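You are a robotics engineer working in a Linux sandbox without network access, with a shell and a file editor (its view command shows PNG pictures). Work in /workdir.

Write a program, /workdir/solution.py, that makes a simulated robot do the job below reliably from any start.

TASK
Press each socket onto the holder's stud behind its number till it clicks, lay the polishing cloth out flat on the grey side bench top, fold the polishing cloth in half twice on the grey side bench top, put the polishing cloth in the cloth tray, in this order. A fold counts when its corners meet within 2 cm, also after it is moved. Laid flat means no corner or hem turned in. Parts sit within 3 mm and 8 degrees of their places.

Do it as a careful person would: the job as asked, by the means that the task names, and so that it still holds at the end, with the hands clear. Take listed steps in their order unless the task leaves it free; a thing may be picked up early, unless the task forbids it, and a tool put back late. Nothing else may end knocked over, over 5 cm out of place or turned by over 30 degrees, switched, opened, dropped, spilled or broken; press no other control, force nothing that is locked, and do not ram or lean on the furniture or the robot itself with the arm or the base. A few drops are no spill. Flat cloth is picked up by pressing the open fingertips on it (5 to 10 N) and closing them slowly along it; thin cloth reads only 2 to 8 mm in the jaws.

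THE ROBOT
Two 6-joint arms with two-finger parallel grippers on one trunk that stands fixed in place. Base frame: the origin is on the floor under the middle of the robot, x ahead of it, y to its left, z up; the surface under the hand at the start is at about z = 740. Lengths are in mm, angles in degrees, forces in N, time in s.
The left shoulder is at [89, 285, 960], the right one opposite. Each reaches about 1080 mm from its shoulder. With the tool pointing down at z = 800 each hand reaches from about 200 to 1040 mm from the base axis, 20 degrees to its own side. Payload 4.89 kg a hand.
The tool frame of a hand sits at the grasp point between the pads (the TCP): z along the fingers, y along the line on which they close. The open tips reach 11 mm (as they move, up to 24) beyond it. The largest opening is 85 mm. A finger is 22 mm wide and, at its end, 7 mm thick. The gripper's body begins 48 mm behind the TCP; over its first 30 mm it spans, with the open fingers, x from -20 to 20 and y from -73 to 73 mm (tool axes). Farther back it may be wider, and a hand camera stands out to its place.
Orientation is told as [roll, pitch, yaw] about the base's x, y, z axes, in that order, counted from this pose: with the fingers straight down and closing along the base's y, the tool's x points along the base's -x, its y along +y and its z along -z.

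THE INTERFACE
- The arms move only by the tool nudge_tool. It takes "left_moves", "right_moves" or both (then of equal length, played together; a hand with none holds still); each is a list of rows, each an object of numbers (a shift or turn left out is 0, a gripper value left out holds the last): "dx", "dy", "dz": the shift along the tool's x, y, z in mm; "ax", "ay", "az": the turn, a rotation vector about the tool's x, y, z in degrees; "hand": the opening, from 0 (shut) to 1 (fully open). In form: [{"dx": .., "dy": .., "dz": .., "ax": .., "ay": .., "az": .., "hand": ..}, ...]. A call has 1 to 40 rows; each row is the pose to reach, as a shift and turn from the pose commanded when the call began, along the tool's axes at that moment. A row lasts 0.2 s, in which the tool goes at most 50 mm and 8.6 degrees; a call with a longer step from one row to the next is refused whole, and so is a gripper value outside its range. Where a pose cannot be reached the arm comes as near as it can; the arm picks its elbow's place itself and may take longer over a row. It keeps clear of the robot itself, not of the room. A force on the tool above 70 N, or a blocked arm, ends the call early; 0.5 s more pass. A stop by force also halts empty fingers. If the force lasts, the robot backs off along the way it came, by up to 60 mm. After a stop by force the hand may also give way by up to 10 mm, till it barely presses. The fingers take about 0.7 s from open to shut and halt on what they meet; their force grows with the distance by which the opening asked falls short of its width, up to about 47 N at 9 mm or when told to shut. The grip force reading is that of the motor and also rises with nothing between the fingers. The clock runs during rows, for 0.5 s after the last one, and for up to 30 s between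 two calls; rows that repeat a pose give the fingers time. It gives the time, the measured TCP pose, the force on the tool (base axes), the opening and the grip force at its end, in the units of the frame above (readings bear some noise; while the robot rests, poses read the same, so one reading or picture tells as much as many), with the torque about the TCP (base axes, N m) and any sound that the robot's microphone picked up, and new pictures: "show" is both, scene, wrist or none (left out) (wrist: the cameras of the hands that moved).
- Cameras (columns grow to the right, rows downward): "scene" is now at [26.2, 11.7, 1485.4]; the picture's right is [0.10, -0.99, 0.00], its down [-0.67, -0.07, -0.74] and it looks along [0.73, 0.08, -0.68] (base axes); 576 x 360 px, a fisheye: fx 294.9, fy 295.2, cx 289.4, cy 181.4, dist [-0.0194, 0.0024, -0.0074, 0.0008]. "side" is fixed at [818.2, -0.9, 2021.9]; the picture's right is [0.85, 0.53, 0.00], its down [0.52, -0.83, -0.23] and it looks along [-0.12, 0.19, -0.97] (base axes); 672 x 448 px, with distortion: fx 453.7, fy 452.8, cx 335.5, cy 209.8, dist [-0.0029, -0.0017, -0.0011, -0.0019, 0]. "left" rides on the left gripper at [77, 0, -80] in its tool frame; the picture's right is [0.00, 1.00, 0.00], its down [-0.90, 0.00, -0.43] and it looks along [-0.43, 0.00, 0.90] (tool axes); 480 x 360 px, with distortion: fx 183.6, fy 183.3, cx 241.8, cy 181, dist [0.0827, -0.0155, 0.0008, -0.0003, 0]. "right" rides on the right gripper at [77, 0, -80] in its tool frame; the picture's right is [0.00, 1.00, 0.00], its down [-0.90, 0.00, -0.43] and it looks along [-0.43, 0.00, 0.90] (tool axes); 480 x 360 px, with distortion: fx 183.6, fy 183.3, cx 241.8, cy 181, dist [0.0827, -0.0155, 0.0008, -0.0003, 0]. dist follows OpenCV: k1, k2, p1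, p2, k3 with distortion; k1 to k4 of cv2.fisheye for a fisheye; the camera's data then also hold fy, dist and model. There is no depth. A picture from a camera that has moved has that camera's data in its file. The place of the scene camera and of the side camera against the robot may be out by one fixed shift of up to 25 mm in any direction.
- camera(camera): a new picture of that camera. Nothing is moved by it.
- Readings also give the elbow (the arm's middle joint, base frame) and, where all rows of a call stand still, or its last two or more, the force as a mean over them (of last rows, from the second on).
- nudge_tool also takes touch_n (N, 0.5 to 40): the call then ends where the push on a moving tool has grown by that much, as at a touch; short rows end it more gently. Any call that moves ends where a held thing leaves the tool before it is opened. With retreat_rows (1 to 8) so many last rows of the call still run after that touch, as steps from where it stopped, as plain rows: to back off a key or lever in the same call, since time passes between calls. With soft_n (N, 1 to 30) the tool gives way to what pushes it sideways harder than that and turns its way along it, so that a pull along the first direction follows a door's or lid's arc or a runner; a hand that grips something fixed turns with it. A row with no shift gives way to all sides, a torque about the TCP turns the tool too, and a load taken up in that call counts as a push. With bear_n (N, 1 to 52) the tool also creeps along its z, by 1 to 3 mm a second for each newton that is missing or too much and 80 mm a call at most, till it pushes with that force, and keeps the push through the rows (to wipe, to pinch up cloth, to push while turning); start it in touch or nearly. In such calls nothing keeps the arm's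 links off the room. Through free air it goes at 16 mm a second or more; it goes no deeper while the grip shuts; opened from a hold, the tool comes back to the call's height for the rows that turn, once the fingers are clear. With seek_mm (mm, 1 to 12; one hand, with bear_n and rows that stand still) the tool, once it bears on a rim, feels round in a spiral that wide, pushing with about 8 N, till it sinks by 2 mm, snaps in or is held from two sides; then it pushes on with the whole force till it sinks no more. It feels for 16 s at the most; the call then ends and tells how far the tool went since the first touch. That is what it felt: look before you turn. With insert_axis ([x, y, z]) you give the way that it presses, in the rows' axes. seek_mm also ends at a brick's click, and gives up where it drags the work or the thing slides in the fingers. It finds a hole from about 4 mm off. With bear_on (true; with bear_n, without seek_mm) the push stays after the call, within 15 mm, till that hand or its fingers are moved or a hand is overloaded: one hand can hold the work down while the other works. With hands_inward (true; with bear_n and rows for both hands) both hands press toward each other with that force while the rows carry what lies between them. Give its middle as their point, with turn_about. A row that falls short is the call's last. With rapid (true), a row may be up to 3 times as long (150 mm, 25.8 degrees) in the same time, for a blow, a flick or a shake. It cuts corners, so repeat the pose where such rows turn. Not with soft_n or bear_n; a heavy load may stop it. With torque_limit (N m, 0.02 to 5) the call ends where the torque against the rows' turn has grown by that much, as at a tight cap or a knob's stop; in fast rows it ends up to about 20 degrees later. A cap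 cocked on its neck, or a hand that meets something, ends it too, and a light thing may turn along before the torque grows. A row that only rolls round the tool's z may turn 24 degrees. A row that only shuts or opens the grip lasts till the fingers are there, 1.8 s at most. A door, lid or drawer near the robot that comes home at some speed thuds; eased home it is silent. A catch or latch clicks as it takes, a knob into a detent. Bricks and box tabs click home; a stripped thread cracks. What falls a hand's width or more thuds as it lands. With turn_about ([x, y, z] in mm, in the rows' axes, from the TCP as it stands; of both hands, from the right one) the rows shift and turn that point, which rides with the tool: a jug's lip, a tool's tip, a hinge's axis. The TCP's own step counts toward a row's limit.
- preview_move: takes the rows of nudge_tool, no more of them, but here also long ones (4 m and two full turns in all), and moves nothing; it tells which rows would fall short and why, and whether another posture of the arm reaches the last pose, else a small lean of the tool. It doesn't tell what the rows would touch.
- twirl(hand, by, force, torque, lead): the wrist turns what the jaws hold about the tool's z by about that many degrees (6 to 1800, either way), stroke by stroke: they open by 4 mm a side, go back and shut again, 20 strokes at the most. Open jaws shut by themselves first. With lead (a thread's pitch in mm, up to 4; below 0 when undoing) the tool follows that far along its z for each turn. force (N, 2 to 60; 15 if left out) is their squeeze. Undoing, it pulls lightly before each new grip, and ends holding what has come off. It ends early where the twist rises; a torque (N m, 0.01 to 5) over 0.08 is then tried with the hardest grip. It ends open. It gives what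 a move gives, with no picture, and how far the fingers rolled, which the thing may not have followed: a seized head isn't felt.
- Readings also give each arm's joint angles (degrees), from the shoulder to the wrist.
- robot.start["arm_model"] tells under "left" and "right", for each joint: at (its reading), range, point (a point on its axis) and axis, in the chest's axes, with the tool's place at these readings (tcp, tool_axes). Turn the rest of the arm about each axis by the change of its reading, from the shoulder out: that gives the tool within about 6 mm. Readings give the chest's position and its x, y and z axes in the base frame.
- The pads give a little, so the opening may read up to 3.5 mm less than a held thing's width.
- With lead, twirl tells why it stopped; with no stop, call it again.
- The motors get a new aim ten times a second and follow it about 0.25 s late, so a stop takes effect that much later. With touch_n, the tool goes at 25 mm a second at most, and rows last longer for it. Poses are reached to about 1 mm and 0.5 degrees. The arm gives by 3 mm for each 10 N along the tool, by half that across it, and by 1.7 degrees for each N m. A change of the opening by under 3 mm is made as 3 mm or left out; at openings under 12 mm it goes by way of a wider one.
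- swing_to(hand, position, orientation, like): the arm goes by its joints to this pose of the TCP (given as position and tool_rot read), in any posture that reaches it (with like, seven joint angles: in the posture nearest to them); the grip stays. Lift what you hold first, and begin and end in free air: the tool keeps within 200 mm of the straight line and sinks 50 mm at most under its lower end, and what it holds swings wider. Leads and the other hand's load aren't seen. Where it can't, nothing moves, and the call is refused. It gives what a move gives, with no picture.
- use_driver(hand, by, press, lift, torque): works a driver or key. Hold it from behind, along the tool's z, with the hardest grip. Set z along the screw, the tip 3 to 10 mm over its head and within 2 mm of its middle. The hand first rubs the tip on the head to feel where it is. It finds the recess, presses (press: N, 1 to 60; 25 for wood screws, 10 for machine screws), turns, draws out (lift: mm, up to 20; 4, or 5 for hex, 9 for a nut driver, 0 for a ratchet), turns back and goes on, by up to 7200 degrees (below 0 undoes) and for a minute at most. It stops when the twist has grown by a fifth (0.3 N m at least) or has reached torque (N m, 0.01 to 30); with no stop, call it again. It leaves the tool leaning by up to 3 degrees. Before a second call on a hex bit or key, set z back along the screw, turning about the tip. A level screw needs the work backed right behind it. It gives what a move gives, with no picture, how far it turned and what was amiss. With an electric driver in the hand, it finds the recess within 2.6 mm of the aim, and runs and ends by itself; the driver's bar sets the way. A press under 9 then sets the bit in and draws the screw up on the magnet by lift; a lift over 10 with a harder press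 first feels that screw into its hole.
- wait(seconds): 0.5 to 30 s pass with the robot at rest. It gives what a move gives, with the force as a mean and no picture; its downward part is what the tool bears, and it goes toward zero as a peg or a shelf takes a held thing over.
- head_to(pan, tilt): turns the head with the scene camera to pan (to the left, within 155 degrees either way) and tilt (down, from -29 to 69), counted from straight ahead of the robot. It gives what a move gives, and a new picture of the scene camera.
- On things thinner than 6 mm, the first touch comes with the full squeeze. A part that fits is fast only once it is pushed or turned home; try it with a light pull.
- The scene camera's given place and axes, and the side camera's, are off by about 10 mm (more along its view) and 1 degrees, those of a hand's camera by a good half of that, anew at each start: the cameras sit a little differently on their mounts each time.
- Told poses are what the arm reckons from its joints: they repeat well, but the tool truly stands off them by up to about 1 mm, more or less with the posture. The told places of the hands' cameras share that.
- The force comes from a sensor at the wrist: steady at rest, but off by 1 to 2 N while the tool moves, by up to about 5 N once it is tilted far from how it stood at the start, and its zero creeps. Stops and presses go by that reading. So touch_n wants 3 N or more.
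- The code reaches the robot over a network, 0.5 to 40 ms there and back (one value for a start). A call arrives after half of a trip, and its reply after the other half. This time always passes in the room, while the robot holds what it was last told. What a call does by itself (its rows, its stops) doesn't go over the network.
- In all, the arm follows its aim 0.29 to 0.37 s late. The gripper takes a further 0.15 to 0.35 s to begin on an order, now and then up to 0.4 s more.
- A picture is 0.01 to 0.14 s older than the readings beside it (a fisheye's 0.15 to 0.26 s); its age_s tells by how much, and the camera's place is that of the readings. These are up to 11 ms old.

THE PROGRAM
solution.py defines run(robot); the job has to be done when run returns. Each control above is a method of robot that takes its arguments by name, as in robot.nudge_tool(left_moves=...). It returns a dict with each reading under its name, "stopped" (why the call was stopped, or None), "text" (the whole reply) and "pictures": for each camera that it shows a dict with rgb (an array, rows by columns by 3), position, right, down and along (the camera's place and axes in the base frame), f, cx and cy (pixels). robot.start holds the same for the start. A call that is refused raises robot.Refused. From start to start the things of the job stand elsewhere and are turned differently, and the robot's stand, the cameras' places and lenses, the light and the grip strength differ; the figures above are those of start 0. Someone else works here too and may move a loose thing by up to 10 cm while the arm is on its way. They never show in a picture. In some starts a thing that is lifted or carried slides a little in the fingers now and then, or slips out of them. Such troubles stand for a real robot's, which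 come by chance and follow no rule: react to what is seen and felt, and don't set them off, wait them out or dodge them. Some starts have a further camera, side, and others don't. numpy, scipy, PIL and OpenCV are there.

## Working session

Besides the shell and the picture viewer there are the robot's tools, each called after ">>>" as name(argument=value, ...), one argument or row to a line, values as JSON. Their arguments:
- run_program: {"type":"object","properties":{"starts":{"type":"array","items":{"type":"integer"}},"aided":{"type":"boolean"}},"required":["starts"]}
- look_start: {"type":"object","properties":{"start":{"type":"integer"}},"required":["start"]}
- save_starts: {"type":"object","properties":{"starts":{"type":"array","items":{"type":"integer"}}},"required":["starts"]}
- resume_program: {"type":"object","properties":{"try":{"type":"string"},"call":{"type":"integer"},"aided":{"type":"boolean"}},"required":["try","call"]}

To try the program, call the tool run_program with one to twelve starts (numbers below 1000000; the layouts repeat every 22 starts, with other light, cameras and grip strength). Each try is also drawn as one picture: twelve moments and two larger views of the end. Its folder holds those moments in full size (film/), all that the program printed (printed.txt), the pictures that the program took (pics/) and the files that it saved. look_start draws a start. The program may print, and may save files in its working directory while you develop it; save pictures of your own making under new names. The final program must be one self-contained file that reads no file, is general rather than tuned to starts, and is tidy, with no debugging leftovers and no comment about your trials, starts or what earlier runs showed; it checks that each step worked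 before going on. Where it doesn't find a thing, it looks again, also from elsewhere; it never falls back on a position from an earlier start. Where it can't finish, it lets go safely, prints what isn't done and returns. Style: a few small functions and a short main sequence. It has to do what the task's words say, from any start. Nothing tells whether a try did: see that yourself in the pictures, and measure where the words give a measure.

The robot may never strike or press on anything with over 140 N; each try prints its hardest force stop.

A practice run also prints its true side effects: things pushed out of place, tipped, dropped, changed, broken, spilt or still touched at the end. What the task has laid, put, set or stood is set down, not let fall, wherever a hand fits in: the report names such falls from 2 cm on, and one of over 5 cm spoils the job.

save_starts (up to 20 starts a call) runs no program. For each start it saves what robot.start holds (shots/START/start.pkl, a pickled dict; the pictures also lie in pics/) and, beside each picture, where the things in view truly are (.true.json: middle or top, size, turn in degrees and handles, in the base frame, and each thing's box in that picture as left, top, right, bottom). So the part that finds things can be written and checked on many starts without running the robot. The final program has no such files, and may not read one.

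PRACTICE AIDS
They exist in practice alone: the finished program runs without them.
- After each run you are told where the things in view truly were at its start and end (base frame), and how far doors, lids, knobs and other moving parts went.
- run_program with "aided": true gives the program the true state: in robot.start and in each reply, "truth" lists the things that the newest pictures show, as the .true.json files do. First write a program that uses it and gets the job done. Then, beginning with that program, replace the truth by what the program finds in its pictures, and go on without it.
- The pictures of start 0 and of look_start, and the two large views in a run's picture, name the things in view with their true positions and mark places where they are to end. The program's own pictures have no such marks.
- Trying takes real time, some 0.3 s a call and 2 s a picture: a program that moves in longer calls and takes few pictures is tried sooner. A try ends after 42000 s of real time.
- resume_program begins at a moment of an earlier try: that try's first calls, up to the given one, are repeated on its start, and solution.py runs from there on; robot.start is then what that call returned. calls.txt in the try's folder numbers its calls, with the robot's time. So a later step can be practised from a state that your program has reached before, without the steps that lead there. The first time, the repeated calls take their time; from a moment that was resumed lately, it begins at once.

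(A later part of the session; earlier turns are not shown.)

```bash
cd /workdir && cat src/d_sockets.py src/e_fit.py
```

```text
# ---------------------------------------------------------------- seeing the sockets

CIRCLE = np.array([at(heading(angle), 0) for angle in range(0, 360, 10)])


def top_radius(number):
    return 0.59 * number + 1.85


def foot_radius(number):
    return max(top_radius(number), 11.0)


def rim_contrast(view, tops, number):
    """How much brighter than its surround a rim of this socket's size is, about each of the given middles."""
    radii = top_radius(number) + np.array([-1.1, 1.3])
    wall, outside = np.moveaxis(view.sample(tops[:, None, None] + radii[:, None, None] * CIRCLE).min(-1), 1, 0)
    return np.clip(np.nan_to_num((wall - outside) / (wall + 10)), -0.2, 0.2).mean(-1)


def fit_rim(view, top, number, within=2.0):
    """Fits a circle to the edge of the socket's top near the given place. Gives its middle, and how well edge and size fit (up to 1)."""
    tops = Chart(top, within, top[2], 0.8).points.reshape(-1, 3)
    top = tops[rim_contrast(view, tops, number).argmax()]
    radii = top_radius(number) + np.arange(-2.5, 2.6, 0.2)
    grey = np.nan_to_num(view.sample(top + radii[:, None, None] * CIRCLE).min(-1)) + 10
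    fall = -ndimage.gaussian_filter1d(grey, 2, axis=0, order=1, mode="nearest")
    edge = radii[fall.argmax(0)] - top_radius(number)
    sharp = fall.max(0) / grey.mean(0) > 0.012
    terms = np.column_stack([CIRCLE[:, :2], np.ones(len(CIRCLE))])
    circle = np.zeros(3)
    for spread in (1.0, 0.6, 0.4, 0.4):
        weights = sharp / (1 + ((edge - terms @ circle) / spread) ** 4) + 1e-3
        circle = np.linalg.lstsq(terms * weights[:, None], edge * weights, rcond=None)[0]
    return top + at(circle, 0), weights.mean() - 1.2 * circle[2] ** 2


def band_colour(view, top, number):
    facing = bearing(view.place - top)
    return paint(view.sample(np.array([[at(top[:2] + heading(facing + angle) * foot_radius(number), top[2] - depth)
                                        for angle in range(-55, 56, 5)] for depth in range(24, 33)])))


def rim_candidates(view, number, z):
    """The places at that height that look most like this socket's rim."""
    chart = Chart(view.place[:2], 1.1 * (view.place[2] - z), z, 0.7)
    grey = np.log(np.nan_to_num(view.sample(chart.points).min(-1)) + 20)
    radius = np.hypot(*np.mgrid[-30:31, -30:31]) * chart.cell
    wall, outside = (np.exp(-((radius - top_radius(number) - step) / 0.9) ** 2) for step in (-1.1, 1.3))
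    response = cv2.filter2D(grey, -1, wall / wall.sum() - outside / outside.sum())
    peaks = np.argwhere(response == ndimage.maximum_filter(response, 7))
    tops = chart.points[tuple(peaks[np.argsort(-response[tuple(peaks.T)])[:400]].T)]
    return tops[np.argsort(-rim_contrast(view, tops, number))[:8]]


def standing_sockets(views, holder, numbers, known, least):
    """Tells standing sockets by their rims' size and their bands' colour, away from the known (number, top). Gives {number: (top, None)}."""
    sightings = []
    for view, number, floor in itertools.product(views, numbers, (BENCH, PAN, 0)):
        for top in rim_candidates(view, number, holder.z + floor + TALL):
            if holder.covers(top) == (floor == 0) and math.dist(top[:2], view.place[:2]) > 0.2 * (view.place[2] - top[2]):
                top, fit = fit_rim(view, top, number)
                stain = np.abs(tint(band_colour(view, top, number)) - tint(holder.colours[number])).sum()
                sightings.append((fit - 2 * stain ** 2 - 0.3 * stain, number, top))
    found = {}
    for score, number, top in sorted(sightings, key=lambda seen: -seen[0]):
        if score > least and number not in found and all(math.dist(top[:2], other[:2]) > 15 for _, other in known + standing(found)):
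            found[number] = (top, None)
            dev.SCORES[number]=score
    return found


def hidden_by(view, points, tops):
    """Which of these level points the standing sockets, given as (number, top), hide."""
    hidden = np.zeros(points.shape[:2], bool)
    for (number, top), depth in itertools.product(tops, range(0, 39, 4)):
        scale = (view.place[2] - points[0, 0, 2]) / (view.place[2] - top[2] + depth)
        middle = view.place[:2] + (top - view.place)[:2] * scale
        hidden |= np.linalg.norm(points[..., :2] - middle, axis=-1) < foot_radius(number) * scale + 5
    return hidden


def lying_socket(view, holder, number, tops, spread=0.8):
    """The likeliest place of this socket on its side as (score, middle, bearing of its open end). From 1 on, it is there."""
    r = foot_radius(number)
    chart = Chart(view.place[:2], spread * (view.place[2] - holder.z), holder.z + PAN + r, 1.0)
    rgb = view.sample(chart.points)
    bright = np.nan_to_num(rgb.max(-1))
    slopes = [cv2.Sobel(np.log(bright + 20), -1, dx, 1 - dx) for dx in (0, 1)]
    stain = np.nan_to_num(np.abs(tint(rgb) - tint(holder.colours[number])).sum(-1), nan=1)
    inked = (bright < 0.6 * cv2.morphologyEx(bright, cv2.MORPH_CLOSE, np.ones((7, 7), np.uint8))).astype(np.float32)
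    alike = cv2.morphologyEx(np.exp(-(stain / 0.15) ** 2).astype(np.float32), cv2.MORPH_CLOSE, np.ones((5, 5), np.uint8))
    free = ~hidden_by(view, chart.points, tops) & (cv2.blur(bright, (25, 25)) > 0.6 * np.median(bright[bright > 0]))
    on_holder = holder.covers(chart.points, 12)
    scale = np.where(on_holder, 0.5, 0.62) * free
    grid = np.moveaxis(np.mgrid[-28:29, -28:29], 0, -1)
    best = (0.0, None, None)
    for angle in range(0, 360, 6):
        u, v = grid @ heading(angle), grid @ heading(angle + 90)
        def mean(layer, zone):
            return cv2.filter2D(layer, -1, (zone / zone.sum()).astype(np.float32))
        lengthwise, crosswise = (np.minimum(np.abs(slopes[0] * c + slopes[1] * s), 1.0).astype(np.float32)
                                 for c, s in (heading(angle), heading(angle + 90)))
        width = np.where(u > 2, top_radius(number), r)
        band, body = (u > -15) & (u < -2) & (abs(v) < r - 1), (u > 3) & (u < 17) & (abs(v) < width - 1)
        around = (u > -22) & (u < 8) & (abs(v) < r + 6) & ((u < -17) | (u > 1) | (abs(v) > r + 1))
        flanks = np.minimum(*(mean(crosswise - lengthwise, (abs(u) < 17) & (abs(side * v - width) < 1.2)) for side in (1, -1)))
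        ends = np.minimum(*(mean(lengthwise, (abs(u - end) < 2.2) & (abs(v) < width - 3)) for end in (-19, 19)))
        score = (mean(alike, band) - 0.7 * mean(alike, around) + flanks + ends + mean(crosswise - 2 * lengthwise, body)
                 + 3 * np.minimum(mean(inked, band), 0.1) - 3 * mean(inked, body)) * scale
        if score.max() > best[0]:
            best = (score.max(), chart.points[np.unravel_index(score.argmax(), score.shape)], angle)
    return best


def search(arms, holder, fitted, blanks, last=None):
    """Looks for the other sockets where the hand last was and before the holder, then all round. blanks are places where none lay after all.

    Gives {number: (place, bearing if lying)}."""
    if last is not None and not holder.match(arms.look(at(holder.pose[:2], holder.z + 180), tool(), OPEN), 4):
        locate_holder(arms, holder)
    near = [] if last is None else [last[:2] + (-45, -90), last[:2] + (45, -20)]
    before = [holder.place(spot) for spot in ((-220, -170), (-120, -90), (-220, -10), (-120, 50))]
    around = [holder.place((x, y)) for x, side in ((-260, 1), (-130, -1), (0, 1), (120, -1)) for y in (-390, -260, -130, 0, 130)[::side]]
    numbers, known, found = set(LABELS) - set(fitted), holder.tops(fitted), {}
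    for spots in (near + before, around):
        if len(found) < len(numbers):
            views = [arms.look(at(holder.off_wall(spot), holder.z + 95), LEANED, 60) for spot in spots]
            found.update(standing_sockets(views, holder, numbers - set(found), known + standing(found), 0.62))
            dev.log('STAND',{n:round(float(dev.SCORES[n]),2) for n in numbers if n in dev.SCORES and n in found})
            for number in numbers - set(found):
                score, *where = max((lying_socket(view, holder, number, known + blanks + standing(found)) for view in views), key=lambda seen: seen[0])
                dev.log('SEEN',number,score*100,*where)
                if score >= 1:
                    found[number] = where
    return found


def standing(loose):
    return [(number, place) for number, (place, lying) in loose.items() if lying is None]


# ---------------------------------------------------------------- handling the sockets

GRIP_YAWS = (0, 15, -15, 30, -30, 45, -45, 65, -65, 90)


def obstacles(holder, loose, fitted):
    """Sockets as (place, radius)."""
    return ([(place[:2], foot_radius(number) if lying is None else 22.0) for number, (place, lying) in loose.items()]
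            + [(holder.stud(number), foot_radius(number)) for number in fitted])


def low_way(start, end, circles, leftmost):
    """Corners of a short way that keeps out of the circles; None if there is none."""
    nodes = [start, end] + [middle + heading(angle) * (radius + 4) for middle, radius in circles for angle in range(0, 360, 45)]
    nodes = np.array(nodes[:2] + [node for node in nodes[2:] if node[1] < leftmost])
    steps = nodes[None] - nodes[:, None]
    lengths = np.linalg.norm(steps, axis=-1) + 1e-3
    free = np.ones(lengths.shape, bool)
    for middle, radius in circles:
        share = np.clip(((middle - nodes[:, None]) * steps).sum(-1) / lengths ** 2, 0, 1)
        free &= np.linalg.norm(nodes[:, None] + share[..., None] * steps - middle, axis=-1) > radius
    total, onward = csgraph.dijkstra((lengths + 5) * free, indices=1, return_predecessors=True)
    if total[0] > 3 * lengths[0, 1] + 200:
        return None
    way = [onward[0]]
    while way[-1] != 1:
        way.append(onward[way[-1]])
    return nodes[way]


def holds(arms, number):
    return abs(arms.gap("left") - 2 * foot_radius(number)) < 4


def carry(arms, holder, number, held, goal, axes, others, slid=0):
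    """Takes the held socket to above goal, low between the others where there is room. held is its top in the hand's axes."""
    place, now = arms.aim["left"]
    start = (place + now @ held)[:2]
    circles = [(middle, radius + foot_radius(number) + 14) for middle, radius in others]
    studs = [(stud, foot_radius(number) + 6) for stud in map(holder.stud, LABELS) if min(math.dist(stud, start), math.dist(stud, goal)) > 26]
    way = low_way(start, goal, circles + studs, holder.pose[1] + 150)
    low = holder.z + STUD + 7 + TALL + slid
    z = low if way is not None else low + 31
    tops = [at(corner, z) for corner in ([goal] if way is None else way)] + [at(goal, low)] * (way is None)
    legs = [{"left": (at(start, z) - now @ held, None, None)}] + [{"left": (top - axes @ held, axes, None)} for top in tops]
    return arms.go(legs, step=24, hold=1) and holds(arms, number)


def let_go(arms, number):
    for _ in range(3):
        if arms.gap("left") < 2 or arms.move("left", gap=2 * foot_radius(number) + 11):
            break
    arms.move("left", arms.aim["left"][0] + 65 * UP, step=25)


def set_down(arms, number, depth=45):
    arms.move("left", arms.aim["left"][0] - depth * UP, step=2.5, touch_n=4)
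    let_go(arms, number)


def grip_at(arms, number, place, axes, spare=12):
    """Comes down to this pose and closes on the socket. If it is not there, lets go and goes up again."""
    arms.move("left", place + 36 * UP, axes, 2 * foot_radius(number) + spare, step=25, hold=1)
    if arms.move("left", place, step=5, touch_n=6) or arms.pose("left")[0][2] < place[2] + 7:
        arms.move("left", gap=0)
    if holds(arms, number):
        return True
    let_go(arms, number)
    return False


def top_in_hand(arms, number, held):
    """Sees the held socket's top near where it is expected. Gives it in the hand's axes, and the picture."""
    view = View(arms.robot.camera(camera="left")["pictures"]["left"], arms.mount)
    place, axes = arms.pose("left")
    return axes.T @ (fit_rim(view, place + axes @ held, number, 5)[0] - place), view


def take(arms, holder, number, top, loose, fitted):
    """Grips a standing socket, and notes where its neighbours are by now. Gives its top in the hand's axes, or None."""
    def room(yaw):
        fingers = [top[:2] + side * heading(yaw) * (foot_radius(number) + 9) + heading(yaw + 90) * along for side in (1, -1) for along in (-15, -4, 7)]
        return min([12] + [math.dist(finger, middle) - radius for finger in fingers for middle, radius in obstacles(holder, loose, fitted)])
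    lean = holder.lean_at(top[:2] - 70 * AHEAD, LEAN)
    yaws = [yaw for yaw in GRIP_YAWS if yaw == 0 or holder.spares_wall(top[:2] - 70 * heading(yaw), tool(yaw - 90, lean))]
    yaw = max(yaws, key=room)
    axes = tool(yaw - 90, lean)
    offset = -13 * UP - 11.5 * axes[:, 2]
    above = at(top, holder.z + TALL + (64 if holder.covers(top, 60) else 54)) + offset
    beside = arms.look(at(top[:2] + (55, -85), holder.z + 105), LEANED, 2 * foot_radius(number) + 12)
    views = [arms.look(above + at(shift * heading(yaw), 0), axes) for shift in (-70, 0)]
    seen = standing_sockets(views + [beside], holder, [number, *loose], holder.tops(fitted), 0.8)
    loose.update({other: where for other, where in seen.items() if other != number and math.dist(where[0][:2], loose[other][0][:2]) > 5})
    pairs = [[fit_rim(view, at(top, holder.z + floor + TALL), number, 8) for view in views] for floor in ((0,) if holder.covers(top) else (BENCH, PAN))]
    (first, one), (second, other) = min(pairs, key=lambda pair: math.dist(pair[0][0], pair[1][0]))
    dev.log('TAKE',first,second,one*100,other*100,yaw)
    if min(one, other) < 0.3 or max(one, other) < 0.65 or math.dist(first, second) > 4 or room(yaw) < min(4, max(map(room, yaws))):
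        return None
    top = (first + second) / 2
    if not grip_at(arms, number, at(top, max(top[2] - 3, holder.z + PAN + TALL)) + offset, axes):
        return None
    place, axes = arms.pose("left")
    return top_in_hand(arms, number, axes.T @ (top - place))[0]


def line_up(arms, holder, number, held, lean, others):
    """Carries the socket along the holder's front till one picture shows it with the labels. Gives its top in the hand's axes, None if it slid."""
    for y in (min(LABELS[number][1], 10), -50, -110):
        if not carry(arms, holder, number, held, holder.place((-81, y)), holder.hand_axes(lean), others):
            break
        seen, view = top_in_hand(arms, number, held)
        dev.log('HELD',seen-held)
        if math.dist(seen, held) > 1.5:
            break
        if holder.match(view, 3):
            return seen
    return None


def feel_for_stud(arms, holder, held):
    """Lowers the held socket and feels round with it. True if it has started on a stud."""
    arms.move("left", arms.aim["left"][0] - 20 * UP, step=2, touch_n=4)
    arms.move("left", hold=2, bear_n=15, seek_mm=4, insert_axis=(arms.aim["left"][1].T @ -UP).tolist())
    place, axes = arms.pose("left")
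    depth = holder.z + STUD + TALL - (place + axes @ held)[2]
    dev.log('PROBE',arms.heard('it sank'),depth)
    return arms.heard("it sank") or depth > 1.5


def press_home(arms, holder, number, snaps):
    """Presses a socket that has started on its stud with the fingertips' lower edge. True once more than snaps clicks were heard.

    A light touch first draws a leaning socket upright; the push slants against the way in which the arm gives."""
    axes, gap = holder.hand_axes(), max(1.1 * number - 6, 4)
    def edge(spot, height):
        return {"left": (at(spot, holder.z + TALL + height) - tip_reach(gap) * axes[:, 2] + 11 * axes[:, 0], axes, None)}
    for limit in ({"touch_n": 40}, {}, {}):
        view = arms.look(at(np.minimum(holder.stud(number), (np.inf, holder.pose[1] + 35)) - (0, 30), holder.z + 105), axes, gap)
        m=holder.match(view, 3)
        stud = holder.stud(number)
        top, rim = fit_rim(view, at(stud, holder.z + TALL + 4), number, 10)
        dev.log('RIM',len(m),top[:2]-stud,rim*100)
        if rim < 0.3:
            break
        arms.go([edge(top, 45), edge(top, 16)], hold=1)
        arms.go([edge(top, 0), edge(stud, 0), edge(stud - 6 * unit(stud - FEET["left"][:2]), -25)], step=3.5, hold=1, **limit)
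        dev.log('TOP',arms.snaps > snaps,arms.pose("left")[0]-edge(stud,0)["left"][0],arms.force('left'))
        arms.go([edge(stud, 55)])
        if arms.snaps > snaps:
            break
    return arms.snaps > snaps


def fit(arms, holder, number, top, loose, fitted):
    """Takes a standing socket to its stud and presses it on. True if it clicked."""
    snaps = arms.snaps
    if math.dist(top[:2], holder.stud(number)) < 10:
        return press_home(arms, holder, number, snaps)
    held = take(arms, holder, number, top, loose, fitted)
    if held is None:
        return False
    others, grip = obstacles(holder, loose, fitted), arms.aim["left"][1]
    lean = math.degrees(math.acos(-grip[2, 2]))
    seen = line_up(arms, holder, number, held, lean, others)
    if (seen is not None and carry(arms, holder, number, seen, holder.stud(number), holder.hand_axes(lean), others)
            and feel_for_stud(arms, holder, seen)):
        let_go(arms, number)
        return press_home(arms, holder, number, snaps)
    dev.log('BACK',arms.gap('left'))
    if arms.gap("left") > 8:
        carry(arms, holder, number, held, top[:2], grip, others, slid=0 if holds(arms, number) else 18)
        set_down(arms, number, 65)
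    else:
        let_go(arms, number)
    return False


def grip_lying(arms, number, middle, axes):
    """Closes the hand across a lying socket, the fingertips just above what it lies on."""
    lowest = 11 * abs(axes[2, 0]) + (foot_radius(number) + 17) * abs(axes[2, 1])
    place = middle - axes[:, 2] * (tip_reach(30) - (foot_radius(number) - 2 - lowest) / -axes[2, 2])
    arms.go([{"left": (place + 110 * UP, tool(0, 0, LEAN), None)}, {"left": (None, axes, None)}])
    return grip_at(arms, number, place, axes, 20)


def swing_socket(arms, number, middle, goal, spin, height):
    """Lifts the gripped socket's middle to that height, turns it by spin on the way to above goal, and sets it down."""
    place, axes = arms.aim["left"]
    legs = []
    for share in np.linspace(0, 1, 7):
        part = Rotation.from_rotvec(share * Rotation.from_matrix(spin).as_rotvec()).as_matrix()
        legs.append({"left": (at(middle[:2] + share * (goal - middle[:2]), height) + part @ (place - middle), part @ axes, None)})
    arms.go(legs, step=20)
    if holds(arms, number):
        set_down(arms, number, height - middle[2] + 15)
    else:
        let_go(arms, number)


def right_up(arms, holder, number, middle, spot, known):
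    """Lays a lying socket at the free spot with its open end to the robot; if it lies so and there is room, stands it up.

    False if no socket lies there."""
    view = arms.look(at(holder.off_wall(middle[:2] + (0, -45)), holder.z + 60), LEANED, OPEN)
    score, seen, open_end = lying_socket(view, holder, number, known, 0.5)
    dev.log('LYING',number,score*100,seen,open_end)
    if score < 0.9 or math.dist(seen, middle) > 25:
        return False
    middle = seen + UP * -PAN * holder.covers(seen)
    crowded = any(not holder.covers(top) and math.dist(top[:2], spot) < 130 for _, top in known)
    yaw = wrap(open_end - 180)
    if not crowded and abs(yaw) < 30 and math.dist(middle[:2], spot) < 40:
        if grip_lying(arms, number, middle + 4 * at(heading(yaw), 0), tool(yaw, -35)):
            spin = turn(UP, -90 - yaw) @ turn(at(heading(yaw + 90), 0), 90)
            swing_socket(arms, number, middle, spot + (0, 40), spin, holder.z + 32)
        return True
    grip, spin = (yaw, -yaw) if abs(yaw) < 135 else (wrap(yaw + 180), -math.copysign(90, yaw))
    if grip_lying(arms, number, middle + 4 * at(heading(yaw), 0), turn([1, 0, 0], holder.lean_at(middle, 0)) @ tool(grip)):
        swing_socket(arms, number, middle, spot, turn(UP, spin), holder.z + (62 if crowded or holder.covers(middle) else 36))
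    return True


def free_spot(homes, tops):
    """Where to handle a lying socket: amid the sockets' first places once none stands there, else at the rightmost of them that is free."""
    if not tops:
        return np.mean(homes, 0) - (0, 40)
    return min(homes, key=lambda home: (min(math.dist(home, top[:2]) for _, top in tops) < 35, home[1]))


def fit_sockets(arms, holder):
    """Gives the numbers of the sockets that could not be fitted."""
    fitted, tries, blanks = [], dict.fromkeys(LABELS, 0), []
    def urgency(number):
        place, lying = loose[number]
        return lying is None or holder.covers(place, 35), holder.covers(place, 35), -tries[number] // 3, LABELS[number][0], round(place[0] / 50), -place[1]
    loose = search(arms, holder, fitted, blanks)
    homes = [place[:2] for place, _ in loose.values()]
    while loose and sum(tries.values()) < 45:
        number = max(loose, key=urgency)
        tries[number] += 1
        place, lying = loose.pop(number)
        dev.log('NEXT',number,place,lying)
        if lying is None and fit(arms, holder, number, place, loose, fitted):
            fitted.append(number)
            if loose or len(fitted) == len(LABELS):
                continue
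        elif lying is not None:
            if not right_up(arms, holder, number, place, free_spot(homes, standing(loose)), holder.tops(fitted) + blanks + standing(loose)):
                blanks.append((number, place + 15 * UP))
        loose = search(arms, holder, fitted, blanks, arms.pose("left")[0])
    return [number for number in LABELS if number not in fitted]
```

```bash
cd /workdir && cat src/f_cloth.py src/g_handle.py
```

```text
# ---------------------------------------------------------------- seeing the bench, the tray and the cloth

SIDE = 335.0
TRAY, RIM = 235.0, 35.0


def yellowness(rgb):
    r, g, b = np.moveaxis(rgb, -1, 0)
    return np.nan_to_num((np.minimum(r, 1.3 * g) - b) / (r + g + b + 20))


def blueness(rgb):
    r, g, b = np.moveaxis(rgb, -1, 0)
    return np.nan_to_num((b - r) / (r + g + b + 20))


class Outline:
    """The outline of a patch, one point a millimetre, anticlockwise."""

    def __init__(self, points):
        ring = ndimage.gaussian_filter1d(points, 1.5, axis=0, mode="wrap")
        if cv2.contourArea(ring.astype(np.float32), True) < 0:
            ring = ring[::-1]
        ring = np.vstack([ring, ring[:1]])
        run = np.concatenate([[0], np.cumsum(np.linalg.norm(np.diff(ring, axis=0), axis=1))])
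        self.ring = np.column_stack([np.interp(np.arange(run[-1]), run, ring[:, i]) for i in range(2)])
        moments = cv2.moments(self.ring.astype(np.float32))
        self.area = moments["m00"]
        self.middle = np.array([moments["m10"], moments["m01"]]) / self.area

    def normals(self):
        """The outward direction at each of its points."""
        return np.array([-across(unit(step)) for step in np.roll(self.ring, -6, 0) - np.roll(self.ring, 6, 0)])

    def moved(self, pivot, shift, spin=0.0):
        return Outline((self.ring - pivot) @ turn(UP, spin)[:2, :2].T + pivot + shift)

    def tips(self, reach=24, widest=135):
        """Pointed places as (place, angle, outward direction)."""
        ahead, back = (np.roll(self.ring, shift, 0) - self.ring for shift in (-reach, reach))
        start = np.degrees(np.arctan2(ahead[:, 1], ahead[:, 0]))
        angle = (np.degrees(np.arctan2(back[:, 1], back[:, 0])) - start) % 360
        sharpest = ndimage.minimum_filter1d(angle, 2 * reach + 1, mode="wrap")
        return [(self.ring[i], angle[i], -heading(start[i] + angle[i] / 2)) for i in np.flatnonzero((angle == sharpest) & (angle < widest))]

    def corners(self):
        """Where lines fitted to its four sides meet: near left, near right, far right, far left."""
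        middle, _, yaw = cv2.minAreaRect(self.ring.astype(np.float32))
        lines = []
        for outward in (wrap(yaw, 90) + angle for angle in (90, 180, 270, 0)):
            out, along = (self.ring - middle) @ heading(outward), (self.ring - middle) @ heading(outward + 90)
            side = (out > 0.6 * out.max()) & (abs(along) < 0.8 * along.max())
            slope, offset = np.polyfit(along[side], out[side], 1) if side.sum() > 5 else (0, out.max())
            lines.append([*heading(outward) - slope * heading(outward + 90), offset])
        pairs = np.array([[lines[i], lines[(i + 1) % 4]] for i in range(4)])
        return middle + np.linalg.solve(pairs[..., :2], pairs[..., 2:])[..., 0]

    def flaws(self):
        """By how much it stands out beyond those four lines, and falls short of them or their corners."""
        corners = self.corners()
        beyond = np.max([(corners[i] - self.ring) @ across(unit(corners[(i + 1) % 4] - corners[i])) for i in range(4)], 0)
        return beyond.max(), max(-beyond.min(), np.linalg.norm(self.ring - corners[:, None], axis=-1).min(1).max() - 3)

    def sides(self):
        """Lengths of the near, right, far and left side."""
        corners = self.corners()
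        return np.linalg.norm(np.roll(corners, -1, 0) - corners, axis=1)


def patch(view, z, shade, least):
    """The outline of the largest patch of this shade at that height; None if there is none."""
    chart = Chart(view.place[:2] + (100, 0), (420, 560), z, 1.0)
    layer = view.sample(chart.points, shade(view.rgb))
    if np.count_nonzero(layer > least) < 2500:
        return None
    level = (np.median(layer[layer > least]) + np.median(layer[layer < least])) / 2
    mask = cv2.morphologyEx((layer > min(level, 1.4 * least)).astype(np.uint8), cv2.MORPH_OPEN, np.ones((3, 3), np.uint8))
    contour = max(cv2.findContours(mask, cv2.RETR_EXTERNAL, cv2.CHAIN_APPROX_NONE)[0], key=cv2.contourArea)
    return Outline(chart.xy(contour[:, 0])) if cv2.contourArea(contour) > 2500 else None


def first_edge(view, start, direction, half):
    """How far from start the bench's plain top ends, along a band of that half width. Cloth and tray are passed over."""
    coloured = (yellowness(view.rgb) > 0.12) | (blueness(view.rgb) > 0.08)
    grey = np.where(ndimage.binary_dilation(coloured, iterations=5), np.nan, np.log(view.rgb.mean(-1) + 10)).astype(np.float32)
    steps = np.arange(0, 500, 0.5)
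    points = start + steps[:, None, None] * at(direction, 0) + np.arange(-half, half, 3.0)[:, None] * at(across(direction), 0)
    slope = np.abs(ndimage.gaussian_filter1d(view.sample(points, grey), 4, axis=0, order=1, mode="nearest"))
    strength = np.percentile(np.nan_to_num(slope), 65, axis=1)
    peaks = (strength == ndimage.maximum_filter1d(strength, 25)) & (strength > 0.012)
    dev.log('EDGE',steps[peaks][:3],strength[peaks][:3]*1000,strength[:max(peaks.argmax()-25,1)].max()*1000)
    return steps[peaks.argmax()] if peaks.any() else np.inf


class Bench:
    """The bench top's height and front edge, the free strip on it from right to left, and where to look for the tray first."""

    def __init__(self, z, front, left, right):
        self.z, self.front, self.left, self.right = z, front, left, right
        self.tray = np.array([front + 170, right - 120])

    def spot(self, depth):
        """The place this far behind the front edge that is nearest to straight ahead and has room for the cloth around it."""
        margin = min(230, (self.left - self.right) / 2)
        return np.array([self.front + depth, np.clip(0.0, self.right + margin, self.left - margin)])

    def free(self, xy):
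        """Whether the fingers have room at these places."""
        return (xy[..., 0] > self.front + 12) & (xy[..., 1] > self.right + 30) & (xy[..., 1] < self.left - 30)


def park(arms, bench, *hands):
    arms.travel({hand: (at(bench.spot(90) + (0, 300 * SIDES[hand]), bench.z + 270), tool(-30 * SIDES[hand]), 40) for hand in hands})


def find_bench(arms, holder):
    """Looks to the right of the holder for the bench's front edge and for where the free top ends on the left."""
    z = holder.z + BENCH
    for back in (150, 230, 70):
        start = holder.pose[:2] - (back, 330)
        view = arms.look(at(start, z + 380), tool(), OPEN)
        front = start[0] + 40 - first_edge(view, at(start + (40, 0), z), -AHEAD, 170)
        if np.isfinite(front):
            free = min(first_edge(view, np.array([front + depth, start[1], z]), heading(90), 40) for depth in range(60, 340, 55))
            return Bench(z, front, start[1] + min(free, 205), start[1] - 200)
    raise Trouble("the bench's front edge was not found")


def find_tray(arms, bench):
    """Gives the tray's middle and yaw, and the right hand's picture from above it."""
    for middle in (bench.tray, *(bench.spot(depth) + (0, y) for depth, y in ((170, -120), (380, -300), (170, -520)))):
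        for _ in range(3):
            view = arms.look(at(middle + (7, 0), bench.z + 330), tool(), OPEN, "right")
            outline = patch(view, bench.z + RIM, blueness, 0.1)
            if outline is None:
                break
            seen, size, yaw = cv2.minAreaRect(outline.ring.astype(np.float32))
            dev.log('TRAY',np.array(seen),np.array(size),wrap(yaw,90))
            if math.dist(seen, middle) < 35 and np.abs(np.subtract(size, TRAY)).max() < 20:
                bench.tray = np.array(seen)
                return bench.tray, wrap(yaw, 90), view
            middle = np.array(seen)
    raise Trouble("the cloth tray was not found")


def look_at_cloth(arms, bench):
    """The cloth's outline, from above the free strip or, if it is not there, from beside it."""
    park(arms, bench, "right")
    for shift, lean in ((0, 0), (-50, 30), (150, -10)):
        view = arms.look(at(bench.spot(137) + (0, shift), bench.z + 380), tool(0, 0, -lean), OPEN)
        outline = patch(view, bench.z + 2, yellowness, 0.15)
        if outline is not None:
            dev.cloth(outline)
            return outline
    raise Trouble("the polishing cloth was not found")


# ---------------------------------------------------------------- handling the tray and the cloth

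OVERHANG = {1: 15.0, 2: 15.0, 4: 19.0}
SCOOP = 42.0


def leaned(axes, way, degrees):
    """These axes with the wrist leaned in that direction."""
    return turn(at(across(way), 0), degrees) @ axes


def facing(hand, lean):
    """Axes that close along x, with the wrist leaned away from the robot."""
    return leaned(tool(-90 * SIDES[hand]), AHEAD, lean)


def tip_pose(hand, tip, axes, gap):
    """The pose that has the fingertips at tip, with the wrist leaned towards the arm's foot if the reach needs it."""
    foot = FEET[hand]
    for degrees in range(0, 60, 2):
        tilted = leaned(axes, unit(foot[:2] - tip[:2]), degrees)
        wrist = tip - WRIST * tilted[:, 2] - foot
        outward = tilted[:2, 2] @ unit(wrist[:2])
        if math.hypot(math.sqrt(max(wrist[:2] @ wrist[:2] - 136 ** 2, 0)) - 100 * math.sqrt(1 - outward ** 2), wrist[2] - 100 * outward) < 805:
            break
    return tip - tip_reach(gap) * tilted[:, 2], tilted, gap


def shift_tray(arms, bench, goal, goal_yaw=0.0):
    """Slides the tray by its right wall till its middle is at goal. Gives its middle."""
    def grip(middle, yaw, height):
        return {"right": (at(middle + heading(yaw - 90) * (TRAY / 2 - 3), bench.z + RIM + height), tool(yaw), None)}
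    park(arms, bench, "left")
    for _ in range(4):
        middle, yaw, _ = find_tray(arms, bench)
        if math.dist(middle, goal) < 12 and abs(yaw - goal_yaw) < 5:
            return middle
        arms.move("right", *grip(middle, yaw, 55)["right"][:2], 30)
        if arms.go([grip(middle, yaw, 9)], step=5, touch_n=6):
            arms.move("right", gap=0)
            if arms.gap("right") > 0.5:
                arms.go([grip(middle + share * (goal - middle), yaw + share * (goal_yaw - yaw), 10) for share in np.linspace(0, 1, 9)[1:]], step=15)
                bench.tray = goal
        arms.move("right", gap=20)
        arms.move("right", arms.aim["right"][0] + 70 * UP, step=25)
    raise Trouble("the cloth tray could not be slid along")


def plan_room(arms, bench):
    """Gives the tray's middle and yaw, and a place for it as far to the right as the cloth needs and the bench allows."""
    park(arms, bench, "left")
    middle, yaw, view = find_tray(arms, bench)
    edge = middle[1] - first_edge(view, at(middle, bench.z), heading(-90), 150)
    y = max(bench.left - 470 - TRAY / 2, edge + 110 if np.isfinite(edge) else middle[1] - 40)
    dev.log('ROOM',edge,y)
    return (middle, yaw), np.array([bench.front + 140, y])


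def slide(arms, bench, spots, shift, spin):
    """Presses on the cloth at {hand: spot} and slides it, with all its layers, turning it about the spots' middle."""
    middle, yaw = np.mean(list(spots.values()), 0), bearing(spots["left"] - spots["right"]) - 90
    def poses(share, height):
        part = turn(UP, share * spin)
        return {hand: tip_pose(hand, at(middle + min(2 * share, 1) * shift, bench.z + height) + part @ at(spot - middle, 0),
                               part @ tool(yaw - 90 * SIDES[hand]), 15) for hand, spot in spots.items()}
    arms.must([poses(0, 110), poses(0, 10)], step=30)
    for _ in range(5):
        arms.go([{hand: (None, None, 15) for hand in spots}], hold=5, bear_n=5)
        if min(arms.force(hand)[2] for hand in spots) > 3.5:
            break
    arms.go([poses(share, 3) for share in np.linspace(0, 1, 3 + int(abs(spin) / 4))[1:]], step=10, hold=1, bear_n=5)
    arms.go([poses(1, 110), poses(0.5, 110)], step=30)


def bring_to_edge(arms, bench, outline, overhang):
    """Slides the cloth till its near hem stands out squarely over the front edge. Gives its outline there."""
    corners, y = outline.corners(), bench.spot(0)[1]
    near, yaw = corners[:2].mean(0), bearing(corners[0] - corners[1]) - 90
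    spots = {hand: corner + 48 * heading(yaw) - 22 * SIDES[hand] * heading(yaw + 90) for hand, corner in zip(HANDS, corners)}
    slide(arms, bench, spots, (bench.front - overhang + 48, y) - near - 48 * heading(yaw), -yaw)
    return outline.moved(near, (bench.front - overhang, y) - near, -yaw)


def turn_round(arms, bench, outline, skew):
    """Turns the cloth clockwise by a quarter. The hands press on its left and right side, skew before and behind their middles."""
    corners = outline.corners()
    left, right = corners[[0, 3]].mean(0), corners[[1, 2]].mean(0)
    inward = 22 * unit(right - left) - skew * across(unit(right - left))
    slide(arms, bench, {"left": left + inward, "right": right - inward}, bench.spot(190) - (left + right) / 2, -bearing(left - right))
    return look_at_cloth(arms, bench)


def holding(arms, hands, layers=1):
    return all(0.3 + 0.75 * layers < arms.gap(hand) < 25 for hand in hands)


def by_hem(bench, xs, ys, height, lean, gap=0.0):
    """Poses of both hands, closing along x, with their fingertips at these xs and ys."""
    return {hand: tip_pose(hand, np.array([x, y, bench.z + height]), facing(hand, lean), gap)
            for hand, x, y in zip(HANDS, np.broadcast_to(xs, 2), ys)}


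def take_hem(arms, bench, outline, layers):
    """Brings the near hem out over the front edge, lifts it on the lower fingers and shuts on its faces beside the corners.

    Gives the outline there and the hands' ys."""
    def poses(x, height, gap):
        return by_hem(bench, bench.front + x + gap / 2 * heading(SCOOP)[0], ys, height + gap / 2 * heading(SCOOP)[1], -SCOOP, gap)
    for more in (0, 3, 6):
        placed = bring_to_edge(arms, bench, outline, OVERHANG[layers] + more)
        ys = placed.corners()[:2, 1] + (-16, 16)
        above = by_hem(bench, bench.front + 20, ys + (50, -50), 190, 0, 80)
        arms.must([above, poses(-55, 14, 80)])
        arms.go([poses(-4, -32, 80)], step=15, hold=1)
        arms.go([poses(-4, 4 - 6 * rows, 45 + 6 * rows) for rows in range(5, -1, -1)], hold=1)
        arms.go([poses(-4, 4, gap) for gap in range(40, 0, -5)], hold=1)
        arms.go([{hand: (None, None, 0) for hand in HANDS}], show='wrist')
        dev.log('FACES',[arms.gap(hand) for hand in HANDS])
        if holding(arms, HANDS, layers):
            return placed, ys
        arms.go([poses(-4, 0, 30), poses(-55, 14, 30), above], step=20)
        sides, outline = outline.sides(), look_at_cloth(arms, bench)
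        if not resembles(outline, sides, 18):
            break
    raise Trouble("the cloth's hem could not be taken")


def resembles(outline, sides, slack):
    """Whether this is a clean rectangle with these sides, or sides that are longer by slack at most."""
    excess = outline.sides() - sides
    dev.log('EXCESS',excess)
    return np.all((excess > -18) & (excess < slack)) and max(outline.flaws()) < 10


def far_corners(view, bench, outline):
    """Shifts and turns the outline till its far end matches the picture. Gives its far corners, left and right."""
    end = np.flatnonzero(outline.ring[:, 0] > outline.ring[:, 0].max() - 70)[::3]
    points, normals, steps = outline.ring[end], outline.normals()[end], np.arange(-30, 30, 0.5)
    rgb = view.sample(np.insert(points + steps[:, None, None] * normals, 2, bench.z + 2, -1))
    fall = -ndimage.gaussian_filter1d(yellowness(rgb), 3, axis=0, order=1, mode="nearest")
    border, each = fall[10:-10].argmax(0) + 10, np.arange(len(end))
    inside, outside = (rgb.sum(-1)[border + step, each] for step in (-10, 10))
    seen = (fall[border, each] > 0.01) & (outside > 0.5 * inside)
    pivot = points.mean(0)
    effects = np.column_stack([normals, (normals * (points - pivot)[:, ::-1]) @ (-0.01, 0.01)])[seen]
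    fit = optimize.least_squares(lambda x: np.append(effects @ x - steps[border[seen]], 0.1 * x), np.zeros(3), loss="soft_l1").x
    dev.log('BORDER',fit,seen.sum(),len(end),np.percentile(np.append(abs(effects @ fit - steps[border[seen]]),0),[50,80,95]))
    return outline.moved(pivot, fit[:2], math.degrees(fit[2] / 100)).corners()[:1:-1]


def lay_hem(arms, bench, ends, ys, floor, layers):
    """Brings the held hem down at these xs and draws the open fingers out from under it. True if it was held till then."""
    arms.must([by_hem(bench, ends + x, ys, floor + height, lean) for x, height, lean in ((-45, 60, 25), (0, 18, 30))], step=12, hold=1, show='wrist')
    kept = holding(arms, HANDS, layers)
    dev.log('KEPT',[arms.gap(h) for h in HANDS])
    arms.go([by_hem(bench, ends, ys, floor + 21, 30, 16)], hold=1)
    arms.go([by_hem(bench, ends + x, ys, floor + height, lean, 16) for x, height, lean in ((30, 21, 30), (35, 60, 25), (0, 130, 0))], step=12)
    return kept


def fold(arms, bench, outline, layers, beyond):
    """Takes the near hem by its corners and lays it on the far edge. Gives the new outline, whose size tells that the corners meet.

    Drawing the cloth along taut shows how deep the hem sits in each hand. beyond is an allowance for far corners that curl up."""
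    placed, ys = take_hem(arms, bench, outline, layers)
    start = np.clip(450, bench.front - 104, bench.front - 25)
    arms.must([by_hem(bench, x, ys, height, -SCOOP) for x, height in ((bench.front - 10, 16), (start, 20))], step=14, hold=1)
    arms.must([by_hem(bench, start + x, ys, height, lean) for x, height, lean in ((70, 100, -30), (165, 115, 0))], step=14, hold=1)
    far = far_corners(arms.look(), bench, placed.moved(np.zeros(2), (start - bench.front, 0)))
    depths = outline.sides()[[3, 1]] - (far[:, 0] - start)
    ends = far[:, 0] - np.clip(depths, 0, 30) + beyond
    dev.log('AIM',far,depths,ends,far[:, 1].mean() - ys.mean())
    kept = lay_hem(arms, bench, ends, ys + far[:, 1].mean() - ys.mean(), 0, layers)
    folded = look_at_cloth(arms, bench)
    sure = kept and 0 < depths.min() and depths.max() < 27
    dev.log('FOLDED',kept,sure)
    if not (resembles(folded, SIDE / np.array([layers, 2, layers, 2]), (13, 7, 13, 7) if layers == 1 else 7) and sure):
        raise Trouble("the cloth's corners do not meet")
    return folded


def stow(arms, bench, outline):
    """Turns the folded cloth round, takes it by its corners and draws it over the tray's near wall."""
    for _ in range(2):
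        outline = turn_round(arms, bench, outline, 58)
    x, y = shift_tray(arms, bench, bench.spot(175) - (0, 255))
    _, ys = take_hem(arms, bench, outline, 4)
    arms.must([by_hem(bench, bench.front + ahead, ys, height, lean) for ahead, height, lean in ((-10, 25, -SCOOP), (10, 110, -25), (40, 215, 0))], step=16)
    ys = ys + y - ys.mean()
    arms.must([by_hem(bench, x - 155, ys, height, 0) for height in (215, 165)], step=25, hold=2)
    arms.must([by_hem(bench, x + ahead, ys, height, lean) for ahead, height, lean in ((-110, 145, 0), (-50, 110, 15))], step=12)
    lay_hem(arms, bench, x + 56, ys, 4, 4)
    park(arms, bench, *HANDS)
    arms.travel({"right": (arms.aim["right"][0] - (0, 200, 0), tool(), None)})
    view = arms.look(np.array([x, y + 50, bench.z + 350]), tool(), OPEN)
    laid, tray = patch(view, bench.z + 6, yellowness, 0.15), patch(view, bench.z + RIM, blueness, 0.1)
    if laid and tray: dev.cloth(laid); dev.log('STOWED',laid.middle-tray.middle)
    if not (laid and tray and resembles(laid, SIDE / 2, 8) and np.abs(laid.middle - tray.middle).max() < 35):
        raise Trouble("the cloth does not lie neatly folded in its tray")
```

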